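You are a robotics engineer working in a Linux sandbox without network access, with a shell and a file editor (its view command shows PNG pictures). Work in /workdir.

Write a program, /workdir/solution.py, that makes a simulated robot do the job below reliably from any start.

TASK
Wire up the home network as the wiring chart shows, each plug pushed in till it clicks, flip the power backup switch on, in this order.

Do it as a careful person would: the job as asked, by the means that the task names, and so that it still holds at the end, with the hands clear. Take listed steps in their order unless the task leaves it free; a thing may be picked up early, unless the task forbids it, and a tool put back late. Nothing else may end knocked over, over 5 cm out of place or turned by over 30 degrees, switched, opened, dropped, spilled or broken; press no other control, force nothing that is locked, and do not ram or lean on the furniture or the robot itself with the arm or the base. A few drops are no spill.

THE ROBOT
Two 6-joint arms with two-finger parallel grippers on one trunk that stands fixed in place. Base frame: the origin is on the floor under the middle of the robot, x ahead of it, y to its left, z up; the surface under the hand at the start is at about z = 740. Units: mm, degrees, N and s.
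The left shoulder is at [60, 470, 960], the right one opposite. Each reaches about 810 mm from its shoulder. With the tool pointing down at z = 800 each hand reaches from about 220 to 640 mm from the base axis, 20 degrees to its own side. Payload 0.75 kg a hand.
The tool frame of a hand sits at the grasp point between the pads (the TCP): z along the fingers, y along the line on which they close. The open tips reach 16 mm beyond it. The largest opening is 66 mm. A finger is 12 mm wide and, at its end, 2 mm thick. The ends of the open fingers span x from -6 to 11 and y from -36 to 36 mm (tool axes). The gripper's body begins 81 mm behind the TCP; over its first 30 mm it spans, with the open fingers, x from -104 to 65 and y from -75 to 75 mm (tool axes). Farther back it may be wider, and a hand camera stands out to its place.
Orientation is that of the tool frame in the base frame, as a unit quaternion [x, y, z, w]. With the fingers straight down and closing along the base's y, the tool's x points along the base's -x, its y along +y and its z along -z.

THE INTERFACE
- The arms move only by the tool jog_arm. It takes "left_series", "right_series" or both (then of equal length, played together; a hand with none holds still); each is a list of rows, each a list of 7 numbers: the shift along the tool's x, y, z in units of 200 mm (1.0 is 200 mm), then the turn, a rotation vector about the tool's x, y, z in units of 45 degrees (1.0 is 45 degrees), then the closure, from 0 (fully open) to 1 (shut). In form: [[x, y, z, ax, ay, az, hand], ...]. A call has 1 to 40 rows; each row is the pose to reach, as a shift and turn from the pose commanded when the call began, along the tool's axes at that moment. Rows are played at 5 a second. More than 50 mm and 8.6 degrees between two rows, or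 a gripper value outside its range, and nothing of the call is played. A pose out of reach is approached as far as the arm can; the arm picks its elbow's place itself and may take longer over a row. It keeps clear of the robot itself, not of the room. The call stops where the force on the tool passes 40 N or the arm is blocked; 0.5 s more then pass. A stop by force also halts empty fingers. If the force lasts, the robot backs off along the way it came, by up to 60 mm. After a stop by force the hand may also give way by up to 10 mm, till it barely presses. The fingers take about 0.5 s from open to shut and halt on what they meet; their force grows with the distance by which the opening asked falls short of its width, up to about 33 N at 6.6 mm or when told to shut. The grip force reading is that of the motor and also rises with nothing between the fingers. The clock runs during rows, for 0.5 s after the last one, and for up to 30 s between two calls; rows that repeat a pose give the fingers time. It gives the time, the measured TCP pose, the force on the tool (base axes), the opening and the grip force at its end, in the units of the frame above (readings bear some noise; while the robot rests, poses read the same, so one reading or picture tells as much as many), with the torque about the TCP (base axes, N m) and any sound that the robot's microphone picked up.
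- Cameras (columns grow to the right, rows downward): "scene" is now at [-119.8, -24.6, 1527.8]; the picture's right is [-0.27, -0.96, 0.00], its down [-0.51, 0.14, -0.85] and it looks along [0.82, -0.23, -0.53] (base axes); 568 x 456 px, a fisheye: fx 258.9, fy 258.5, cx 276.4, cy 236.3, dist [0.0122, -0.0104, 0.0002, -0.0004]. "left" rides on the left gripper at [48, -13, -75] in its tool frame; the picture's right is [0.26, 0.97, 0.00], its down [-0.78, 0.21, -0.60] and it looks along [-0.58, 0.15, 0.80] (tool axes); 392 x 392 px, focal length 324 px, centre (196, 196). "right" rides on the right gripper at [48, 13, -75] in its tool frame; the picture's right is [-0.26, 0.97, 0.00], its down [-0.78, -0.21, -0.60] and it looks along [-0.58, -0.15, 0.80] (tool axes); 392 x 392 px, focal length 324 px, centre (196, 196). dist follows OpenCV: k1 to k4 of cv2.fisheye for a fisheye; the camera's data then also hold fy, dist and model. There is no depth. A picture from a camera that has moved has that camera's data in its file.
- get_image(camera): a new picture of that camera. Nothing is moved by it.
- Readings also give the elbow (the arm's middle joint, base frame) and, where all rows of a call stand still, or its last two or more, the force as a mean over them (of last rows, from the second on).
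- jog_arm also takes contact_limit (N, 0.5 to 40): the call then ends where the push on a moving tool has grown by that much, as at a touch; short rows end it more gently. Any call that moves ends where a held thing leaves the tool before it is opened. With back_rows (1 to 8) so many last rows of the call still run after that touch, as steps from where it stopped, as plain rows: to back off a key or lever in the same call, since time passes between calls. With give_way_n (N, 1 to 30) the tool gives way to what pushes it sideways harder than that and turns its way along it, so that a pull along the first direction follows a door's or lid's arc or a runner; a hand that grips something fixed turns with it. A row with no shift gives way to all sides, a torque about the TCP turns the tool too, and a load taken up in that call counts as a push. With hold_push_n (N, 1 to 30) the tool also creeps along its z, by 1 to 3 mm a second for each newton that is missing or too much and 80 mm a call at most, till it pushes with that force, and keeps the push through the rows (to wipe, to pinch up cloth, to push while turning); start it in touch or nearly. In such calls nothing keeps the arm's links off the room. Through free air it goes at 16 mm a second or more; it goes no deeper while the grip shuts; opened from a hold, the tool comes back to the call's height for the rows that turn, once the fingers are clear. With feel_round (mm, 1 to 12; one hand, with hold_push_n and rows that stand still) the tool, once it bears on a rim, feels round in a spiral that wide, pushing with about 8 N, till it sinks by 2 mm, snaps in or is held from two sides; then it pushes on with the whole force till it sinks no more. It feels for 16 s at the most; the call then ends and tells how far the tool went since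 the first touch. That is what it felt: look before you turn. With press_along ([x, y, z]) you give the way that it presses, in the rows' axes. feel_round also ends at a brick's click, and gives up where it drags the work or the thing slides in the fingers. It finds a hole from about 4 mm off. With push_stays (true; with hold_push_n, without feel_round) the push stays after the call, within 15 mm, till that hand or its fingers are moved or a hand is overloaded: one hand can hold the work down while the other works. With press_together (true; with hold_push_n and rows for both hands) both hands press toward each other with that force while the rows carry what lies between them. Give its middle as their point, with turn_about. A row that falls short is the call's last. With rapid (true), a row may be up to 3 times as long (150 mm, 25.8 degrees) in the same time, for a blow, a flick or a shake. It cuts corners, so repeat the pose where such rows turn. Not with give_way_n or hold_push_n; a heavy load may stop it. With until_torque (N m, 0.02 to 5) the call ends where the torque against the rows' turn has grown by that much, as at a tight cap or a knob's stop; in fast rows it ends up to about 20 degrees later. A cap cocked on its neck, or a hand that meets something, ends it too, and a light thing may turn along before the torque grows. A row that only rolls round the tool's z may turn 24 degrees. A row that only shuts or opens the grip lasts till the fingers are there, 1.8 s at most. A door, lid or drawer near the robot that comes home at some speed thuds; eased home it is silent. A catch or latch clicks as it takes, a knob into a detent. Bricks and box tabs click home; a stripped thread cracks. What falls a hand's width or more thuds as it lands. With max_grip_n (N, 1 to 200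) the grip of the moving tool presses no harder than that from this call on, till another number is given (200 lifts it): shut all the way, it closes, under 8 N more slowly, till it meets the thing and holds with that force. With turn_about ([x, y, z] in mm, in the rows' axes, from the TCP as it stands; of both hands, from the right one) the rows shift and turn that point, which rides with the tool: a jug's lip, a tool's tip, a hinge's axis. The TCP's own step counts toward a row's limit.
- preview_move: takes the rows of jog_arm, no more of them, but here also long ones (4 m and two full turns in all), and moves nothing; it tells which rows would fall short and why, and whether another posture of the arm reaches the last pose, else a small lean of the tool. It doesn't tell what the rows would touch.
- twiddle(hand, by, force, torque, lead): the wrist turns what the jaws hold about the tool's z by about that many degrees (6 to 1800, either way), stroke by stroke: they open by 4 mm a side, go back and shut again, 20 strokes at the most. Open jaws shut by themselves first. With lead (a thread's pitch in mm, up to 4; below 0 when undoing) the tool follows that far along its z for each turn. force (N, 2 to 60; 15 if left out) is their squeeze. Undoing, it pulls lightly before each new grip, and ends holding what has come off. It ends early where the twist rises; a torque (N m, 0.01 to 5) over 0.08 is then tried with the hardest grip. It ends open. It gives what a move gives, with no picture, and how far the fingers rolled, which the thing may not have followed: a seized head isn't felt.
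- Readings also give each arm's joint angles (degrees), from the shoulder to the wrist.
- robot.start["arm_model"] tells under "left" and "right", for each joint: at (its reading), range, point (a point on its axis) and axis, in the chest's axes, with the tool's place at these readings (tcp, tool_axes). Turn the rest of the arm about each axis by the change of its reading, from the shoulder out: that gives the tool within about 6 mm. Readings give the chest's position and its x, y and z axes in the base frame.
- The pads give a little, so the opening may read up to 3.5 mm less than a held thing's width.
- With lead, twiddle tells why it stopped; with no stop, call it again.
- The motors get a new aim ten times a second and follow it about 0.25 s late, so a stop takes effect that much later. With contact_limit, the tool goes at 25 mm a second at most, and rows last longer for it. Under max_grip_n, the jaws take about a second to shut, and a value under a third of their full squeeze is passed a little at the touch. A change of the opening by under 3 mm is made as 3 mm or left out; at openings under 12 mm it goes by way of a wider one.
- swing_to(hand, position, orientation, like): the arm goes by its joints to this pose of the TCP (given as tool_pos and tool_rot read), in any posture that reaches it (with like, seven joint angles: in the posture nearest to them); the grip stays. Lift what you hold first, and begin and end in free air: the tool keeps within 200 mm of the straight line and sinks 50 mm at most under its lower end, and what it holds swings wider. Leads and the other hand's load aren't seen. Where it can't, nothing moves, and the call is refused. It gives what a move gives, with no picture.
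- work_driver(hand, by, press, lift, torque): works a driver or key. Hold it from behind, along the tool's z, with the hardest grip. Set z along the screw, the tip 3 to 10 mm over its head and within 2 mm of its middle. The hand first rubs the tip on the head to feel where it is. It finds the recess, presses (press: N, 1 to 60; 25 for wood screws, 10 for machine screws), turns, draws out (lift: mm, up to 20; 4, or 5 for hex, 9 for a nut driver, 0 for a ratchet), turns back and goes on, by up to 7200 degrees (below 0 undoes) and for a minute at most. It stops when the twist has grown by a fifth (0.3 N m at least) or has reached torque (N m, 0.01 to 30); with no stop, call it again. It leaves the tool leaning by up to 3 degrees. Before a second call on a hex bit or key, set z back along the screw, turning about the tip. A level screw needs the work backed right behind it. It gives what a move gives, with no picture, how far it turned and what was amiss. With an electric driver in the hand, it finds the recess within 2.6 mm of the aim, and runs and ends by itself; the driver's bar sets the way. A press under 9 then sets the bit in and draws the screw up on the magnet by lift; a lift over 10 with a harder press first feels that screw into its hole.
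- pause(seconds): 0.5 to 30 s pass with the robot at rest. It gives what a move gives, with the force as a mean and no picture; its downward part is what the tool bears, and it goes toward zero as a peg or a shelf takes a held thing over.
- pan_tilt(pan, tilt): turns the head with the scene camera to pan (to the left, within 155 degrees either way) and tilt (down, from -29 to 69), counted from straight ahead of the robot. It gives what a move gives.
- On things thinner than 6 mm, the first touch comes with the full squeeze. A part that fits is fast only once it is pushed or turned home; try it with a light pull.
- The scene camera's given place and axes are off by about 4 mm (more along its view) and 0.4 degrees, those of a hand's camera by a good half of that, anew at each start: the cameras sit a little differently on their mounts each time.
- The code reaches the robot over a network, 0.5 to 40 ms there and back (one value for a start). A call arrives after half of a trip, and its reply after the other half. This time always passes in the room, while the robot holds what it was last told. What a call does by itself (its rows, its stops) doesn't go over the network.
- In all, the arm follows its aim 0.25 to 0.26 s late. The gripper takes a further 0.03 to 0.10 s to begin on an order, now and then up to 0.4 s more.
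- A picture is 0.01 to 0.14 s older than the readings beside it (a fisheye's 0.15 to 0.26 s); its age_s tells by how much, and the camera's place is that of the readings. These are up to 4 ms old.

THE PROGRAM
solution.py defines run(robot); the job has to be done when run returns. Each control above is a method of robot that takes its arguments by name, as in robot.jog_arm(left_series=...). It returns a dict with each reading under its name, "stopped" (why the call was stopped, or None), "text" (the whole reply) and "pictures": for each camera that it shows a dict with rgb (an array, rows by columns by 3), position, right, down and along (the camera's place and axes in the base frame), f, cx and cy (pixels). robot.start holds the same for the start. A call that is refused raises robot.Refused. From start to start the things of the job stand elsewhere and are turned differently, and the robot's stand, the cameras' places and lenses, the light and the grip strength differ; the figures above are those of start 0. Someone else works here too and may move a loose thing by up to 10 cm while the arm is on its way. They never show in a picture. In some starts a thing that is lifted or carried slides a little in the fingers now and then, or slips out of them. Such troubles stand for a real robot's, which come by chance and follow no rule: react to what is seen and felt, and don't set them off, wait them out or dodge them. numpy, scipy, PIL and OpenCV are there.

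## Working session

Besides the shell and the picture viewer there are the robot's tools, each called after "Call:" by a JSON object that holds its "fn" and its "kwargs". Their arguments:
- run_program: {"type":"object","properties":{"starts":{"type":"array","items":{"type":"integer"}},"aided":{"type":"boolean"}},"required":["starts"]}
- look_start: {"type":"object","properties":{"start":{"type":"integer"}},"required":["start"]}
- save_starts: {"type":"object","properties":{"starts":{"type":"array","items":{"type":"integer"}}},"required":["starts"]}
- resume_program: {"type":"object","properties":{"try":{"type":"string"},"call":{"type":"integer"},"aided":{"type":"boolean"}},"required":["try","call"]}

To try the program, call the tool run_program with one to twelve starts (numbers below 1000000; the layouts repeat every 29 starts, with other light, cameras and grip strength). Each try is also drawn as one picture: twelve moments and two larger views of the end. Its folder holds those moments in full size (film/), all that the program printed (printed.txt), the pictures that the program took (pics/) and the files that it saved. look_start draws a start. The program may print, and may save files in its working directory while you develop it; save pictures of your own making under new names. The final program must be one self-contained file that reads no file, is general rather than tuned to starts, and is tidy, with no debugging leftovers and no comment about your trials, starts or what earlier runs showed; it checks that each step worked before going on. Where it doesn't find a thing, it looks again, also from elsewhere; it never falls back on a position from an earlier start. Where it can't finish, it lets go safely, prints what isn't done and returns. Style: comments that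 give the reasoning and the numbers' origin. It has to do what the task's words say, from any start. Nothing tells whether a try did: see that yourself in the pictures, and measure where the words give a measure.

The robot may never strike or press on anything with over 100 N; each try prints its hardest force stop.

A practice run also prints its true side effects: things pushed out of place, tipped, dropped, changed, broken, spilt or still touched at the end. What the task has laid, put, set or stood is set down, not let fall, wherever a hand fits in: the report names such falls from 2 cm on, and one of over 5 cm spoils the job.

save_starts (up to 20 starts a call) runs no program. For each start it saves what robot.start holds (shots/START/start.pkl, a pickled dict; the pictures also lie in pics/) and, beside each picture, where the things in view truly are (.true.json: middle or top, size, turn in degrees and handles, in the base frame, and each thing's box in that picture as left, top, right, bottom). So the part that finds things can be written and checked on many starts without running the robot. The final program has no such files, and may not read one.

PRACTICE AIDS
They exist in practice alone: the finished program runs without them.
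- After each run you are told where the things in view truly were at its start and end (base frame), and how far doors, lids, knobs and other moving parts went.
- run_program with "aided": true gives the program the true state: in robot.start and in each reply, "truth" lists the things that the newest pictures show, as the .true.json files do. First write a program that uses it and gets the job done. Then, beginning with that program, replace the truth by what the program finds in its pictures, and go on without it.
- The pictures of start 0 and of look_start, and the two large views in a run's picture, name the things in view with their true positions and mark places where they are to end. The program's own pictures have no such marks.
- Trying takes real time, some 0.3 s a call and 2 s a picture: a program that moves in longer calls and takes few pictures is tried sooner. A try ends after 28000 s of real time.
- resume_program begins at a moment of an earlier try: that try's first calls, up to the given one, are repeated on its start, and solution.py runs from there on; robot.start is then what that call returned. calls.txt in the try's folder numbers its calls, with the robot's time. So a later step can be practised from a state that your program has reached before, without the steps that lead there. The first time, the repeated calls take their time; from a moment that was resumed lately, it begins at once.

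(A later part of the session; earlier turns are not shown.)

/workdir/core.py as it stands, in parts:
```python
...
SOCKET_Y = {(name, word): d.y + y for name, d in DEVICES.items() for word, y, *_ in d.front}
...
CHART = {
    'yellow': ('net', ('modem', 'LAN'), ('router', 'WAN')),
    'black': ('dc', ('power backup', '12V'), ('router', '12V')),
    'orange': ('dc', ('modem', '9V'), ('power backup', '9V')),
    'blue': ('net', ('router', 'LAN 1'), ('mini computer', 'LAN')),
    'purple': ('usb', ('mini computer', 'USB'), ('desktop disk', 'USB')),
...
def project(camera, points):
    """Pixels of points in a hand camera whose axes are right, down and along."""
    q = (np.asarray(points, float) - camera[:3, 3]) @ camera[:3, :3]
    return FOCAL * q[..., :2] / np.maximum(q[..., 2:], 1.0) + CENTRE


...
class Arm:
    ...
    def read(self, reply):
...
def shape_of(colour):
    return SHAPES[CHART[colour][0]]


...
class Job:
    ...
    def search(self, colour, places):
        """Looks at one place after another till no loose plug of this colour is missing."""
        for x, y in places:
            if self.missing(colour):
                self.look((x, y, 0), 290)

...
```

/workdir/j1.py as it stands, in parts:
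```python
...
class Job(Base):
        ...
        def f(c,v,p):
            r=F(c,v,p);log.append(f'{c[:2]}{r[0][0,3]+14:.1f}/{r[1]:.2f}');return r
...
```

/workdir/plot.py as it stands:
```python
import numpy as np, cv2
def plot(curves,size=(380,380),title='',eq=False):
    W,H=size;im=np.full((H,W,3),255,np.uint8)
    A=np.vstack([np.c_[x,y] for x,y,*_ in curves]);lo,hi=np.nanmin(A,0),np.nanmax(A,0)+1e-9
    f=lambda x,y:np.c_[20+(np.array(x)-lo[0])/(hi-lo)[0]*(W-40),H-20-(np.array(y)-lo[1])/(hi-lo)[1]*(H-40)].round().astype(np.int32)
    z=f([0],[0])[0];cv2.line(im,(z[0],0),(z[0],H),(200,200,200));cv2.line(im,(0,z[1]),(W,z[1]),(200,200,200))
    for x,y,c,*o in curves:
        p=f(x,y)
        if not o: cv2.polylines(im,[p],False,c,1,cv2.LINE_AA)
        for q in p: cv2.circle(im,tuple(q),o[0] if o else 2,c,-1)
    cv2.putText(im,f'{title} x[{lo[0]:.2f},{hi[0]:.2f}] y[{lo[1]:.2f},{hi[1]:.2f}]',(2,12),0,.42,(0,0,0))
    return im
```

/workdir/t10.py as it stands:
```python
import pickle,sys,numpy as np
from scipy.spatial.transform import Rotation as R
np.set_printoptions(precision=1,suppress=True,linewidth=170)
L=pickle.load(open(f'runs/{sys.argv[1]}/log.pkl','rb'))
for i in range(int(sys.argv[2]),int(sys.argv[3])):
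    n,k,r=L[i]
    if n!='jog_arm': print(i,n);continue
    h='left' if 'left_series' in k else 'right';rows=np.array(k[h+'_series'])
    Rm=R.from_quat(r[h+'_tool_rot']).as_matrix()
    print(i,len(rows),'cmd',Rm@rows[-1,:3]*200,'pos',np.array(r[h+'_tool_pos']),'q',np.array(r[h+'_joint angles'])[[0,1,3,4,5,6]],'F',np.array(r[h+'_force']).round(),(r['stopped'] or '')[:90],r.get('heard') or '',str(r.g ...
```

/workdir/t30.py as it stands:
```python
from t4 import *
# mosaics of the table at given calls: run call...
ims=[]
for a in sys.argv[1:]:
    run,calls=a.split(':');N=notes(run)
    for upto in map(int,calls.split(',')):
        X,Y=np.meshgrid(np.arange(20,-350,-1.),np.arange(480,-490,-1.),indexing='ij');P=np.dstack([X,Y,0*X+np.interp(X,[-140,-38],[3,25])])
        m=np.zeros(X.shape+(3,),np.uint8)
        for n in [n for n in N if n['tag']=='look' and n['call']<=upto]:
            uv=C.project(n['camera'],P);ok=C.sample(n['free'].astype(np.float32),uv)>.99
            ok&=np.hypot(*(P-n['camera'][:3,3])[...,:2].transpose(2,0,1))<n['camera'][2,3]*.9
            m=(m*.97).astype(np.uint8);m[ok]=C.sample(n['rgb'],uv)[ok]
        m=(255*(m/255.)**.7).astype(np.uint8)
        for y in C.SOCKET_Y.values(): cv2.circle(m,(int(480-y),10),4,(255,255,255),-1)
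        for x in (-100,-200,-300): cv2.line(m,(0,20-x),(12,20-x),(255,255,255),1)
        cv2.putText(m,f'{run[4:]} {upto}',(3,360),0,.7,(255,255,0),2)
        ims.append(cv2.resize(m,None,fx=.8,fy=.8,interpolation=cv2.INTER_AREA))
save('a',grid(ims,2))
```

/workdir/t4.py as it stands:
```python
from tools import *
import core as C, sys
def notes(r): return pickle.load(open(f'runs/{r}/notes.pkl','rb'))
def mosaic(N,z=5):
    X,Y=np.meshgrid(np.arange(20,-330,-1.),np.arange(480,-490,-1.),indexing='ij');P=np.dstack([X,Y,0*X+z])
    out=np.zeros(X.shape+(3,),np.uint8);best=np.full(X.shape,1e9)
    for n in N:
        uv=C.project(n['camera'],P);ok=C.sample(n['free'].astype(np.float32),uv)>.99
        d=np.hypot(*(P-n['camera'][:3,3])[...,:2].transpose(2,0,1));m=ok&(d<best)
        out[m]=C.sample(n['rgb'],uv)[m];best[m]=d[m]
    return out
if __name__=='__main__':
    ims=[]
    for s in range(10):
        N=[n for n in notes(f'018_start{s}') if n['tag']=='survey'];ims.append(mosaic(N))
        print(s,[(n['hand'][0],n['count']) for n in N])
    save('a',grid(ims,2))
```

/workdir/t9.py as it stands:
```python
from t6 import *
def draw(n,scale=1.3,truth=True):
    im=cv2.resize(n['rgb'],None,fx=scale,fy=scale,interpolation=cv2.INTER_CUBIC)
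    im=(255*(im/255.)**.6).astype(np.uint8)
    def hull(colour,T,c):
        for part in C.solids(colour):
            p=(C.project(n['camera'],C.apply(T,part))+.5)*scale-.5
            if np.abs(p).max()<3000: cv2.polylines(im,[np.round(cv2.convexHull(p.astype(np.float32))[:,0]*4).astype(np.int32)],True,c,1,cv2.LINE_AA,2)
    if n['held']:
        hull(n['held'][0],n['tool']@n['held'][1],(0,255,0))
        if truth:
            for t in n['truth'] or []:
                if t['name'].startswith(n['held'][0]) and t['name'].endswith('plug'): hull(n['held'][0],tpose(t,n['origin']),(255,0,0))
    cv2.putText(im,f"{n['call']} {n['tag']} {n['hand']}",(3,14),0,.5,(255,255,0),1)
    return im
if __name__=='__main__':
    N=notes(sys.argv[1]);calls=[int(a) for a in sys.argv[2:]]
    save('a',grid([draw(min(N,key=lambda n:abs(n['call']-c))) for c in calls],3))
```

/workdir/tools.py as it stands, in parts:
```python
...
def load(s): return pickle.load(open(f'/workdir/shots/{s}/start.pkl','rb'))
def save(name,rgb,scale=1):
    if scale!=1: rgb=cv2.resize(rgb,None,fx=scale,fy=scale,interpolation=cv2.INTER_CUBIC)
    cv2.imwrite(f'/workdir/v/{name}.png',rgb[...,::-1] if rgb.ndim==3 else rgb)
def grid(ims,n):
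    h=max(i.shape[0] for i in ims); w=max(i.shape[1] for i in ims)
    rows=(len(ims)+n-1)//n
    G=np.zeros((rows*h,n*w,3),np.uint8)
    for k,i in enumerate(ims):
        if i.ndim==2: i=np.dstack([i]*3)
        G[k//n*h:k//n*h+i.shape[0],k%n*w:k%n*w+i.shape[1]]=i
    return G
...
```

View /workdir/v/a.png

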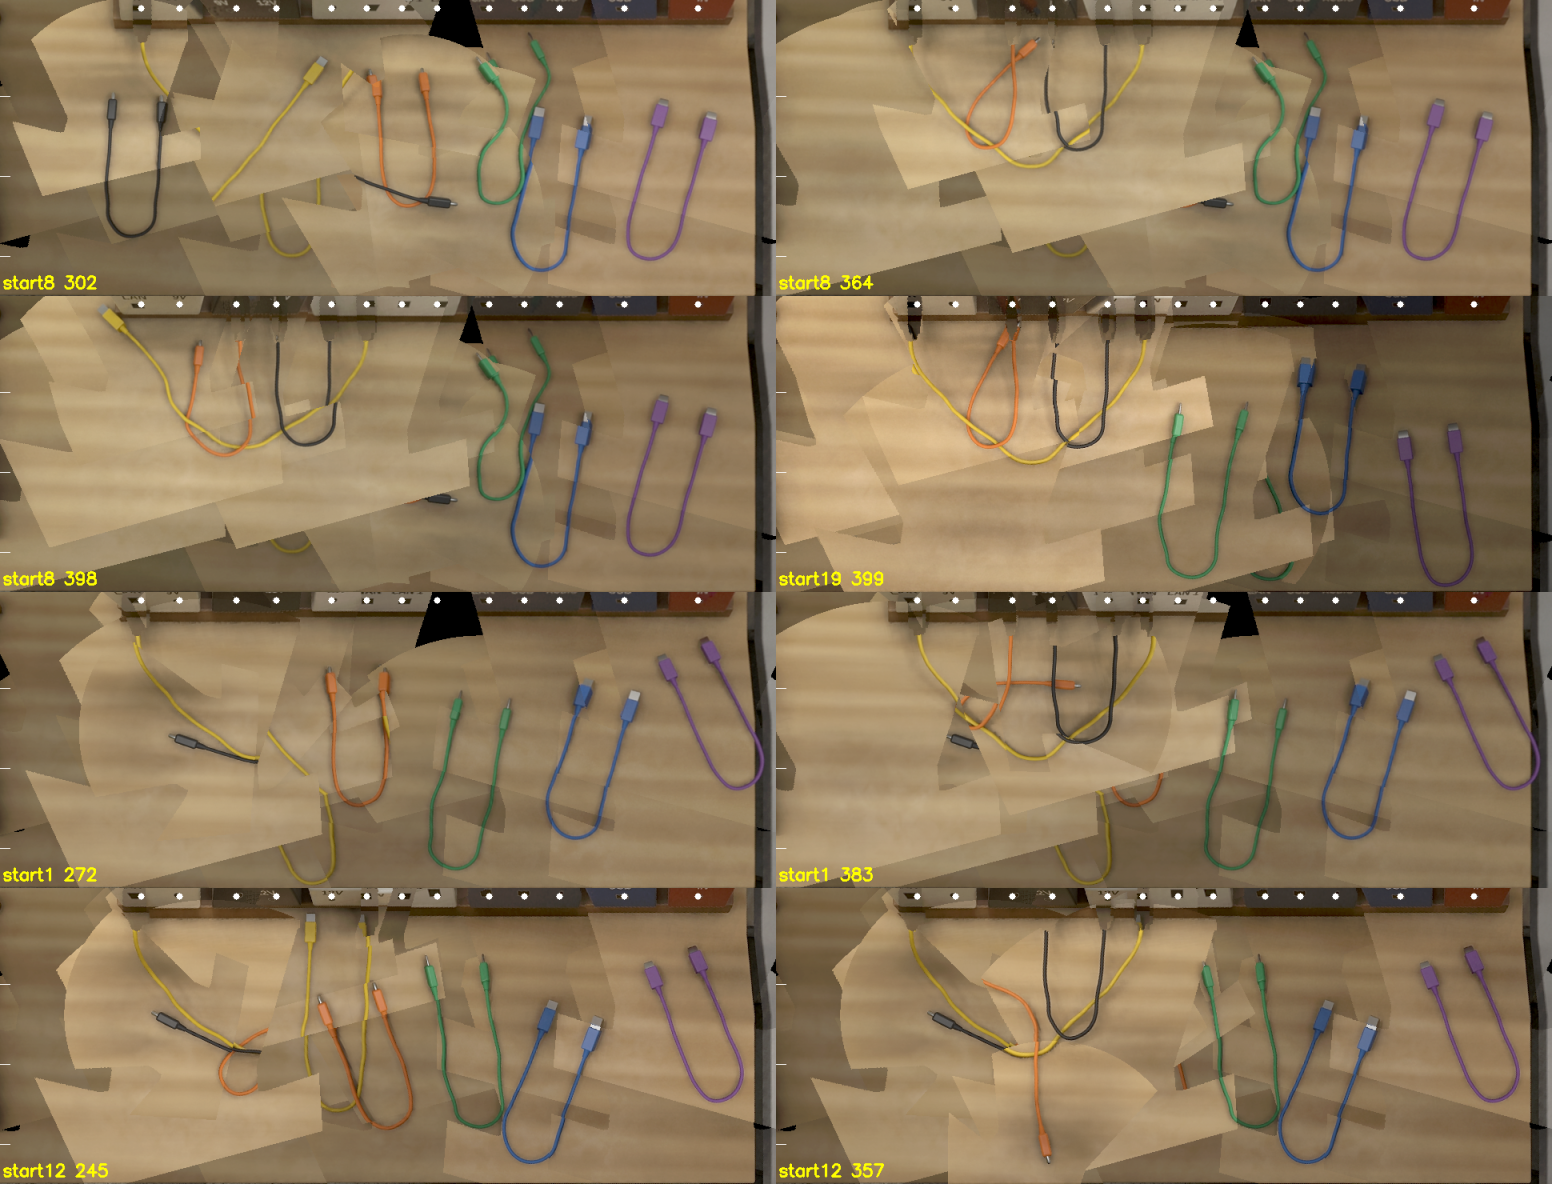

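```bash
cd /workdir && cat > t38.py <<'E'
import glob,re,sys,pickle,collections
import numpy as np
YOFFS={2:-100,3:-50,11:100,12:50,14:-100,19:100}
R=collections.defaultdict(list)
for run in sys.argv[1:]:
  for d in sorted(glob.glob(f'runs/{run}_*')):
    L=open(d+'/trace.txt').read().splitlines();s=int(d.split('start')[-1])
    log=pickle.load(open(d+'/log.pkl','rb'));o=np.array([548,85+YOFFS.get(s%29,0),740])
    last={}
    for n,k,r in log:
        for t in r.get('truth') or []:
            if t['name'].endswith('lead'): last[t['name'].split()[0]]=t
    for i,l in enumerate(L):
        m=re.search(r'TAKE (\w+) \[(.*?)\] yaw (\S+) .* (left|right) p\d+ (\S+) room.*end 1',l)
        if not m or m[1] not in('black','orange','green'): continue
        blk=[]
        for k in L[i+1:]:
            if 'TAKE' in k: nxt=k;break
            blk.append(k)
        else: continue
        if not any('LIFT' in b for b in blk) or not any('push home' in b for b in blk): continue
        dr=[b for b in blk if 'DRAG' in b]
        n=re.search(r'TAKE (\w+) \[(.*?)\] yaw (\S+)',nxt)
        where=re.sub(r'\s+',' ',n[2]).replace('.','').strip()+' '+n[3] if not dr else 'D'+re.search(r'\[\(?(.*?)\)?\]',dr[0].split('call')[1])[1]
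        c=last[m[1]]['centre']-o
        R[m[1],m[5]].append(f"{run}/{s}: {where}"+(' COIL' if c[0]>-97 or c[2]>33 else ''))
for k,v in sorted(R.items()): print(k,' | '.join(v))
E
python t38.py 030 033 034; cat j4.py | head -60
```

```text
('black', '135') 030/2: -186 82 -143 | 033/14: -222 -33 -101 | 033/16: -236 -92 -106 | 033/18: -210 -55 -105 | 033/19: D-196, -99, -1), (-243, -144, -1), (-252, 119, -106 COIL | 033/2: -210 -33 -101 | 033/3: -200 -38 -97 | 033/9: -200 -38 -97 | 034/0: -175 -40 -85 | 034/10: -226 -91 -101 | 034/13: -226 -74 -94 | 034/19: -210 -78 -107 | 034/6: -243 -80 -110 | 034/8: -233 -68 -98
('black', '66') 030/1: -186 224 83 | 030/11: -180 228 79 | 030/16: -147 155 110 | 030/18: -181 212 76 | 030/19: -321 128 178 COIL | 030/3: -174 225 72 | 030/9: -191 226 88 | 033/11: -72 205 32 | 034/1: -166 247 71 COIL | 034/12: -145 270 63 | 034/15: -81 197 32 | 034/4: -180 251 77 | 034/5: -176 242 77 | 034/7: -205 218 173 COIL
('green', '-219') 030/1: D-306, -358, 169 | 030/16: D-302, -347, 171 | 030/18: D-308, -336, 173 | 030/2: -221 -336 -83 | 030/9: D-290, -315, 157 COIL
('green', '-392.5') 030/11: -276 -257 67 COIL | 033/11: -286 -217 104 COIL | 033/14: -282 -123 125 COIL | 033/16: -261 -166 107 | 033/18: -230 -146 99 | 033/19: -250 -186 87 | 033/2: -231 -155 98 | 033/3: -224 -260 151 | 033/9: -239 -168 95 | 034/0: -230 -150 94 | 034/1: -267 -165 101 | 034/10: -304 -176 150 COIL | 034/12: -269 -182 137 COIL | 034/13: -244 -159 102 | 034/15: -240 -157 101 | 034/19: -255 -208 99 | 034/4: -183 -111 80 | 034/5: -252 -157 106 | 034/6: -257 -164 106 | 034/7: -233 -150 101 | 034/8: -240 -131 133
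('orange', '185') 030/11: D-318, 184, -162 | 030/16: D-261, 228, -128 COIL | 030/18: -234 287 110 | 033/11: -104 357 59 | 033/14: -109 349 56 | 033/16: -161 360 123 COIL | 033/2: -120 355 66 | 034/0: -213 353 104 | 034/1: -95 120 -95 COIL | 034/13: -194 371 89 COIL | 034/15: -115 350 63 | 034/19: D-23, 193, -30 | 034/4: -178 359 90 | 034/5: -164 356 84 | 034/6: -133 351 70 | 034/8: D-34, 164, -47
('orange', '256') 030/1: -329 173 -166 | 030/19: -309 167 -172 COIL | 030/2: D-316, 244, 165 COIL | 030/3: -201 104 -94 | 030/9: -133 57 -78 | 033/18: -185 77 -87 | 033/19: -250 183 -176 | 033/19: D | 033/3: -175 99 -77 | 033/9: -175 96 -81 | 034/10: -145 81 -63 | 034/12: -302 144 -167 COIL | 034/7: -135 62 -72
# lay experiment
Base=Job
class Job(Base):
    def shot(s,tag):
        r=s.robot.get_image(camera='scene');cv2.imwrite(f'lay_{tag}.png',r['pictures']['scene']['rgb'][...,::-1])
        P=(s.active.tool@s.held[1])[:3,3]
        T=[t['centre']-ORIGIN for t in r['truth'] if t['name'].startswith(s.held[0]) and t['name'].endswith('plug')]
        T=[c.round().astype(int).tolist() for c in T if np.linalg.norm(c-P)>30]
        print(tag,P.round(),T,file=s.out,flush=True)
    def trial(s,name,socket,xt,lt,xl,over,yaw,zl=75,film=False,step=22):
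        arm,(colour,held,*_)=s.active,s.held;side=outward(colour,socket);y=SOCKET_Y[socket];H=HANGING[CHART[colour][0]]
        arm.move(pose((-60,0,50))@arm.tool)
        hi=s.carrying((xt,y-lt*side,H),70*side);arm.move(hi);arm.call('pause',seconds=3)
        lo=s.carrying((xl,y+over*side,zl),yaw*side)
        if film:
            s.shot(name+'_0')
            for k in (1,2,3):
                arm.move(moved(hi,difference(lo,hi)*k/4),step);s.shot(f'{name}_{k}')
        arm.move(lo,step)
        arm.travel(pose((-shape_of(colour).nose-42,0,0))@home(socket)@inverse(held),90)
        arm.move(pose((-shape_of(colour).nose-6,0,0))@home(socket)@inverse(held),6);s.shot(name)
    def wire_all(s):
        try: s.wire_some()
        except SystemError: s.out.close();s.withdraw=lambda:0
    def wire_some(s):
        s.out=open('trace.txt','w');s.survey()
        for c in PRE: s.wire(c)
        s.wire(COL)
    def sockets_for(s,plug):
        if plug.colour!=COL: return Base.sockets_for(s,plug)
        rest=[o.pose[:2,3] for o in s.sighted(COL) if o is not plug] or s.course(COL)
        left=(plug.pose[:2,3]-np.mean(rest,0))@turn(z=heading(plug.pose))[:2,1]>0
        return [(CHART[COL][1],0 if left==(START<29) else 20)]
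    def lift_out(s,h):
        if s.held[0]!=COL: return Base.lift_out(s,h)
        print('took',s.held.origin[:2,3].round(),s.active.hand,file=s.out)
        arm,(colour,held,_,socket,origin)=s.active,s.held
        arm.travel(s.carrying((-240,origin[1,3],HANGING[CHART[colour][0]]),0),70)
        arm.move(s.carrying((-240,origin[1,3]+50,200),0))
        for name,a in TRIALS:
            try: s.trial(name,*a)
            except Setback as e: print(name,e,file=s.out)
        raise SystemError
if START%29==19:
    COL='orange';PRE=['yellow','black'];L,R=CHART[COL][1:]
    V=dict(B=(L,-255,330,-170,-60,60),C=(L,-285,280,-170,-60,60),D=(L,-225,300,-150,-40,60),E=(R,-255,215,-170,-60,60),F=(R,-255,215,-170,0,60),G=(R,-290,215,-150,-40,45))
else:
    COL='green';PRE=['orange','blue','purple'];L,R=CHART[COL][1:]
    V=dict(H=(R,-255,312,-170,-60,60),I=(R,-255,312,-170,0,60),J=(R,-255,212,-170,-60,60),K=(R,-255,212,-170,20,60),L=(L,-255,181,-170,-60,60),M=(L,-255,181,-170,20,60),N=(L,-290,181,-150,0,45))
TRIALS=[(f'{k}{i}',v) for i in range(3) for k,v in V.items()]
run=wrap(run)
```

```bash
cd /workdir && python t10.py 034_start8 368 385 | cut -c1-150; python t10.py 034_start19 408 419 | cut -c1-150; python t9.py 034_start8 362 364 384 398 ; python - <<'E'
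import pickle,numpy as np
L=pickle.load(open('/workdir/runs/034_start8/log.pkl','rb'))
print([ (i,list(r['pictures'])) for i,(n,k,r) in enumerate(L) if 365<i<385 and r.get('pictures')])
E
```

```text
368 4 cmd [  1.2  -1.9 -34.7] pos [466.3 302.6 767.4] q [ 22.5  35.5  96.9  -0.2  49.  -19.9] F [2. 0. 3.]   
369 3 cmd [-1.9 -0.  -2.6] pos [464.8 303.  765.1] q [ 22.5  35.8  97.   -0.2  49.  -19.9] F [ 1. -1.  2.]   
370 3 cmd [0. 0. 0.] pos [464.1 302.3 764.7] q [ 22.5  35.8  97.    0.2  49.  -20.8] F [-1. -0.  2.]   
371 3 cmd [ 0.3  0.3 -3.5] pos [464.2 303.  761.2] q [ 22.5  36.3  97.1   0.   48.5 -19.8] F [ 1. -0.  2.]   
372 3 cmd [ 0.1 -0.2 -2.1] pos [464.  302.9 758.5] q [ 22.5  36.6  97.1   0.   48.2 -19.7] F [1. 1. 2.]   
373 3 cmd [ 0.2 -0.1 -1.6] pos [463.8 302.9 757.1] q [ 22.5  36.8  97.1   0.   48.  -19.7] F [0. 0. 2.]   
374 3 cmd [ 0.3 -0.1 -2.4] pos [463.6 303.5 756.2] q [ 22.5  36.9  97.1  -0.2  48.  -19.7] F [-5.  3.  6.]   
375 3 cmd [0. 0. 0.] pos [462.4 300.7 755.9] q [ 22.8  36.9  97.2   0.1  47.9 -20. ] F [-2. -0. 16.]   
376 5 cmd [ 8.8  1.  52.1] pos [465.2 305.1 788.3] q [ 22.2  32.7  97.2  -0.1  51.6 -20.1] F [ 1. -1. -4.]   
377 10 cmd [-70.5  61.7  -0.9] pos [402.8 363.2 796.2] q [ 17.4  20.4 118.   -0.4  41.9 -25. ] F [10. -2. -3.]   
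378 10 cmd [-14.9   3.  -47.6] pos [399.5 366.3 762.7] q [ 17.1  25.4 118.8  -0.2  36.8 -25.5] F [11. -1.  4.]   
379 3 cmd [0. 0. 0.] pos [397.1 366.1 760.7] q [ 17.1  25.6 119.    0.2  36.8 -25.5] F [ 9. -2.  3.]   
380 7 cmd [-5.8 -3.  61.9] pos [391.3 365.5 813. ] q [ 17.6  16.7 119.7  -0.2  44.4 -25. ] F [15. -2. -6.]   
381 4 cmd [ 4.  -1.4 37.7] pos [382.3 365.3 844.3] q [ 17.9  12.4 118.5   0.2  52.2 -25.1] F [-0.  1. -5.]  pop 
382 13 cmd [114.7 -37.7  45. ] pos [430.  276.8 935.7] q [23.8 28.2 76.3  8.  95.7 23. ] F [-8.  4. -0.]   
383 3 cmd [0. 0. 0.] pos [429.9 276.6 935.7] q [23.8 28.2 76.3  8.  95.7 23. ] F [ 0. -0.  1.]   
384 get_image
408 3 cmd [ 0.3 -0.6 -2.4] pos [462.7 408.3 756.6] q [ 10.5  32.2 106.8  -5.5  41.2 -17.2] F [-3.  0.  3.]   
409 3 cmd [ 0.4 -0.2 -2. ] pos [464.  408.3 755.8] q [ 10.6  32.3 106.8  -5.8  40.8 -16.8] F [-2.  1.  6.]   
410 3 cmd [0. 0. 0.] pos [463.5 406.2 755.3] q [ 10.8  32.4 106.7  -5.8  40.8 -16.6] F [-6.  0.  8.]   
411 5 cmd [ 7.3  2.8 50.6] pos [462.7 411.  788. ] q [ 10.2  27.8 106.7  -5.3  45.6 -17.1] F [-0. -0. -4.]   
412 10 cmd [-84.9  38.6  -1.9] pos [388.5 446.6 796.5] q [  6.3  15.6 126.8  -6.2  35.6 -21.3] F [13. -1. -4.]   
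413 10 cmd [-18.   -3.5 -47.1] pos [383.4 444.1 762.2] q [  6.5  21.1 127.7  -6.2  29.8 -20.5] F [14.  1.  5.]   
414 3 cmd [0. 0. 0.] pos [382.1 443.  760.8] q [  6.6  21.4 127.8  -5.8  29.8 -20.7] F [10.  1.  3.]   
415 7 cmd [-2.6  0.8 61.4] pos [365.  444.6 807.7] q [  6.9  11.9 129.4  -5.3  39.4 -20.5] F [ 6.  0. -4.]  pop 
416 4 cmd [ 2.8  0.9 43.3] pos [363.6 446.6 847.9] q [  6.9   5.6 127.7  -5.2  47.6 -20.4] F [ 0. -0. -5.]   
417 9 cmd [102.7 -28.6  45.6] pos [429.7 387.8 934. ] q [13.5 21.  87.8 -1.8 91.2  8.8] F [-8.  2. -1.]   
418 3 cmd [0. 0. 0.] pos [429.7 386.8 934.2] q [13.6 21.2 87.6 -1.7 91.3  8.9] F [-7.  2. -0.]   
[(384, ['left'])]
```

View /workdir/v/a.png

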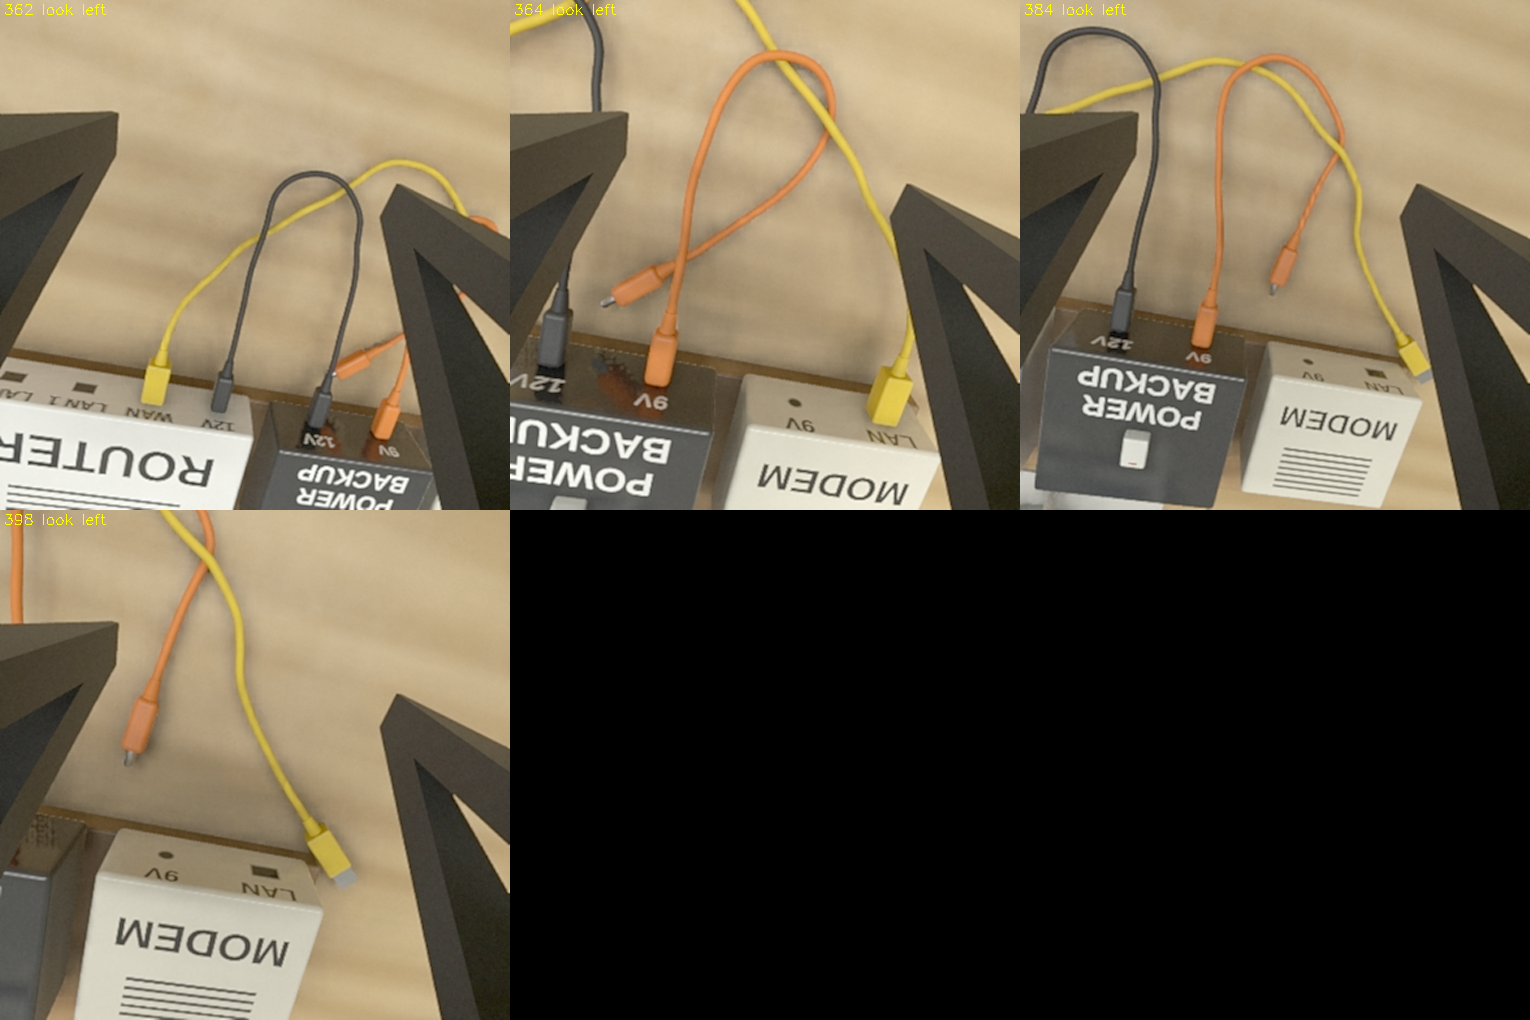

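```bash
cd /workdir && grep -h CHECK runs/034_start{0,7,1,8,12}/trace.txt | cut -c1-260; python t10.py 034_start0 836 846 | cut -c1-150; python - <<'E'
import pickle,numpy as np,glob
# depth at snap relative to final depth (by the readings)
from scipy.spatial.transform import Rotation as R
for s in (0,4,5):
    L=pickle.load(open(f'/workdir/runs/034_start{s}/log.pkl','rb'));out=[]
    for i,(n,k,r) in enumerate(L):
        if 'snap' in str(r.get('heard') or ''):
            h='left' if 'left_series' in k else 'right'
            x=[L[j][2][h+'_tool_pos'][0] for j in range(i-2,i+3)];f=[L[j][2][h+'_force'][0] for j in range(i-2,i+3)]
            out.append(f"{x[0]-x[3]:.1f},{x[1]-x[3]:.1f},{x[2]-x[3]:.1f},{x[4]-x[3]:.1f}/F{-f[1]:.0f},{-f[2]:.0f},{-f[3]:.0f}")
    print(s,' '.join(out))
E
```

```text
[882] CHECK  gr0.5/0.93 pu0.1/0.98 gr1.1/0.97 pu0.3/0.94 bl-0.9/0.95 bl-1.8/0.94 bl-0.9/0.96 bl-2.2/0.95 bl1.4/0.97 ye0.6/0.97 bl2.3/0.93 bl0.3/0.87 or0.5/0.96 or0.6/0.97 ye0.6/0.97 12
[897] CHECK pop ye0.6/0.97 or0.6/0.98 or0.4/0.94 bl0.7/0.90 bl1.2/0.88 ye0.3/0.98 bl0.9/0.98 bl1.1/0.96 pu0.6/0.94 gr0.9/0.96 pu0.4/0.97 gr-0.1/0.94 12
[1161] CHECK  gr0.3/0.92 pu0.3/0.97 gr2.5/0.95 pu1.1/0.96 bl1.5/0.94 bl1.0/0.97 ye-1.8/0.93 ye-2.2/0.96 ye-2.0/0.96 ye-2.0/0.94 bl-0.7/0.85 bl-0.1/0.84 or0.2/0.95 or0.5/0.98 ye-0.6/0.98 12
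[1173] CHECK pop ye-0.6/0.99 or0.7/0.99 or0.2/0.95 bl0.5/0.90 bl-0.1/0.85 ye0.2/0.97 bl1.2/0.96 bl1.9/0.95 pu1.4/0.94 gr2.3/0.99 pu0.6/0.96 gr-0.1/0.91 12
[914] CHECK  gr-0.0/0.92 pu0.2/0.98 gr1.1/0.96 pu0.5/0.95 bl1.0/0.96 bl0.5/0.96 ye-0.2/0.98 bl5.1/0.75 bl4.4/0.61 bl1.9/0.65 bl2.0/0.61 or0.4/0.97 or-0.4/0.91 ye0.4/0.98 12
[394] CHECK pop ye0.6/0.17 ye-1.9/0.15 ye-2.8/0.13 or0.7/0.95 bl1.1/0.89 bl1.0/0.83 ye0.4/0.95 4
[899] CHECK  gr-0.4/0.93 pu-0.2/0.96 gr0.9/0.97 pu0.1/0.92 bl1.2/0.94 bl0.8/0.97 ye-0.1/0.95 bl0.6/0.82 bl-0.0/0.83 or0.7/0.95 or0.3/0.98 11
[1034] CHECK  gr0.5/0.96 pu0.7/0.98 gr2.5/0.94 pu1.2/0.95 bl0.9/0.97 bl0.5/0.97 ye0.7/0.93 bl0.6/0.86 bl-0.4/0.86 or0.4/1.00 or0.2/0.99 ye0.1/0.97 12
836 3 cmd [ 0.2  0.3 -3.1] pos [529.7 -46.8 804. ] q [ 51.3  53.6  62.8 -44.9  46.1  74.3] F [-1. -0.  4.]   
837 3 cmd [ 0.1  0.1 -6.9] pos [530.  -47.6 796. ] q [ 51.2  54.4  62.8 -45.5  45.6  75. ] F [-3. -4.  2.]   
838 3 cmd [-0.1  0.5 -2.8] pos [529.6 -48.5 791. ] q [ 51.2  54.9  62.8 -45.7  45.6  75.1] F [-6. -8.  3.]   
839 3 cmd [0. 0. 0.] pos [529.4 -47.2 791.4] q [ 51.3  55.   62.7 -45.7  45.5  75.2] F [-4. -4.  2.]   
840 7 cmd [-5.6  3.4 19.6] pos [527.9 -47.6 791.2] q [ 51.5  54.5  64.  -47.4  44.6  76.5] F [19. 17. -9.]   
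841 10 cmd [-51.9   1.2   0.8] pos [472.3 -48.3 791.4] q [ 56.4  48.5  76.2 -52.   44.3  87.4] F [ 6. 10. -4.]  pop 
842 get_image
843 4 cmd [ 19.7  -3.3 -19.8] pos [492.9 -44.3 793.1] q [ 54.3  51.4  68.7 -45.1  46.7  79.9] F [-6. -9.  1.]   
844 3 cmd [ 3.4 -0.3 -0.8] pos [496.  -45.1 792.1] q [ 54.   51.7  68.1 -44.9  46.7  79.5] F [-5. -9.  2.]   
845 3 cmd [ 3.4  0.1 -0.4] pos [499.8 -45.6 791.1] q [ 53.6  52.3  67.3 -44.6  46.7  78.9] F [-7. -9.  2.]   
0 -4.4,-2.5,-0.2,-0.2/F18,21,22 -4.2,-3.8,-1.6,0.0/F25,17,22 -4.7,-3.8,-1.0,-0.2/F25,18,24 -5.0,-4.1,-0.8,-0.1/F24,19,23 -4.0,-3.6,-1.1,0.1/F24,17,16 -3.7,-1.6,-0.1,-0.1/F16,18,22 -4.1,-3.8,-0.3,-0.1/F23,19,21 -4.5,-2.2,-0.1,-0.2/F24,23,21 -4.3,-2.2,-0.1,-0.2/F11,27,21 -4.5,-2.4,-1.2,-0.1/F17,16,19 -4.1,-2.2,-0.2,-0.2/F17,18,23 -4.2,-3.8,-0.2,0.0/F22,18,18 -4.1,-3.8,-0.4,-0.1/F25,17,18
4 -3.7,-3.2,-0.1,-0.1/F19,24,22 -4.0,-2.0,-1.5,-0.1/F17,17,19 -4.3,-3.9,-0.1,-0.2/F28,25,21 -4.7,-4.2,-1.4,-0.1/F21,18,22 -4.0,-4.0,-0.2,-0.2/F26,16,25 -4.3,-2.3,-0.8,-0.1/F16,17,22 -4.6,-4.1,-0.3,-0.1/F27,21,24 -4.3,-4.0,0.0,-0.3/F25,12,22 -4.2,-3.8,-0.7,-0.1/F17,17,13 -5.0,-4.4,-1.2,-0.1/F20,13,21 -4.0,-1.8,-0.5,-0.1/F17,16,16 -3.7,-1.6,-0.8,-0.1/F18,14,19
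5 -3.9,-2.3,-0.3,-0.2/F19,18,24 -4.2,-3.6,-1.3,0.0/F26,18,20 -4.3,-4.0,-0.2,-0.2/F22,18,23 -4.4,-4.1,-0.8,0.0/F24,17,17 -4.3,-4.0,-0.9,0.0/F22,17,17 -4.6,-4.4,-0.5,-0.1/F23,17,19 -4.1,-2.3,-0.2,-0.2/F18,17,16 -3.7,-3.5,-0.1,-0.1/F26,14,18 -4.5,-4.0,-0.2,-0.2/F21,20,23 -4.1,-2.6,-0.8,0.0/F15,16,20 -3.8,-3.6,-1.3,-0.1/F22,14,20 -4.6,-4.2,-0.1,-0.2/F27,23,19
```

```bash
cd /workdir && cat > t39.py <<'E'
import pickle,sys,numpy as np,core as C
YOFFS={2:-100,3:-50,11:100,12:50,14:-100,19:100}
for a in sys.argv[1:]:
    run,col=a.split(':');s=int(run.split('start')[-1]);o=np.array([548,85+YOFFS.get(s%29,0),740])
    L=pickle.load(open(f'runs/{run}/log.pkl','rb'))
    for k in C.CHART[col][1:]:
        out=[];last=None
        for i,(n,_,r) in enumerate(L):
            for t in r.get('truth') or []:
                if t['name'].startswith(col) and t['name'].endswith('plug'):
                    c=t['centre']-o
                    if abs(c[1]-C.SOCKET_Y[k])<3 and c[0]>-20 and c[2]>30:
                        v=(float(c[0]+14-(C.shape_of(col).nose-10)/2),t['tilt'])
                        if v!=last: out.append(f'{i}:{v[0]}/{v[1]}');last=v
        print(a,C.SOCKET_Y[k],*out)
E
python t39.py 034_start8:purple 034_start12:black 034_start12:orange 033_start11:blue 034_start1:black 034_start7:yellow 034_start4:yellow 034_start0:blue 030_start11:blue; python t30.py 034_start8:899 034_start12:1051 >/dev/null; python - <<'E'
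from t6 import *
ims=[]
for run,y in (('034_start8',-200),('034_start12',160),('033_start11',-100),('034_start1',170),('034_start19',-100),('034_start7',100)):
    N=[n for n in notes(run) if n['tag']=='inspect'][-6:]
    n=min(N,key=lambda n:np.linalg.norm(C.project(n['camera'],(-90,y,10))-(196,130)))
    im=(255*(n['rgb']/255.)**.6).astype(np.uint8);cv2.putText(im,run,(3,14),0,.5,(255,255,0),1);ims.append(im)
save('a',grid(ims,3))
E
```

```text
034_start8:purple -175 688:-4.5/93 691:-0.5/93 750:-0.5/92 825:-2.5/88 885:-2.5/89
034_start8:purple -300 740:-4.5/92 742:-0.5/92
034_start12:black 135 284:-5.0/89 287:-1.0/90 288:0.0/90 354:-2.0/88
034_start12:black 66 231:-5.0/91 233:-4.0/91 234:-4.0/90 235:-1.0/91 236:0.0/91 279:0.0/90 354:-1.0/87
034_start12:orange 256 342:-5.0/93 345:-4.0/93 346:-1.0/93 1030:-1.0/92
034_start12:orange 185 414:-5.0/87 417:-4.0/87 419:-1.0/87 420:0.0/87 422:-1.0/87
033_start11:blue -22 454:-6.5/92 456:-5.5/91 457:-4.5/91 459:-4.5/92 460:-1.5/92 461:-0.5/92 557:-0.5/91 728:-1.5/88
033_start11:blue -131 510:-6.5/91 511:-5.5/91 514:-4.5/91 518:-0.5/92 520:-0.5/91 728:-0.5/88
034_start1:black 135 311:-5.0/89 314:-4.0/89 315:0.0/89 318:0.0/90
034_start1:black 66 258:-5.0/91 260:-4.0/91 261:0.0/92 263:0.0/91
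034_start7:yellow 304 172:-6.5/90 174:-5.5/91 176:-5.5/90 177:-4.5/90 178:-2.5/91 179:-0.5/91 369:-1.5/90
034_start7:yellow 22 116:-6.5/91 118:-5.5/91 120:-4.5/91 123:-2.5/92 124:-1.5/92 125:-0.5/92 127:-0.5/91 206:-2.5/88 221:-2.5/89 296:-2.5/90 1119:-2.5/91 1139:-6.5/91 1140:-5.5/91 1143:-4.5/91 1145:-0.5/92 1148:-0.5/91
034_start4:yellow 304 176:-6.5/91 177:-5.5/91 179:-4.5/91 181:-2.5/91 182:-1.5/91 183:-0.5/91 212:-1.5/88 272:-1.5/89
034_start4:yellow 22 117:-6.5/91 119:-5.5/91 121:-4.5/91 123:-4.5/92 124:-3.5/92 125:-0.5/92 198:-0.5/91 304:-0.5/89 704:-0.5/90
034_start0:blue -22 477:-6.5/90 479:-5.5/90 482:-4.5/90 484:-3.5/90 485:-0.5/90
034_start0:blue -131 533:-6.5/93 535:-6.5/92 536:-5.5/92 538:-4.5/93 541:-2.5/91 542:-0.5/91 757:-1.5/92 840:-2.5/92 859:-6.5/91 861:-5.5/91 863:-4.5/91 866:-0.5/91 867:-0.5/92 869:-0.5/91
030_start11:blue -22 512:-6.5/94 516:-5.5/94 519:-4.5/94 521:-0.5/92 643:-0.5/91 805:-2.5/88
030_start11:blue -131 597:-6.5/91 599:-5.5/91 600:-4.5/91 604:-0.5/91 805:-0.5/88
```

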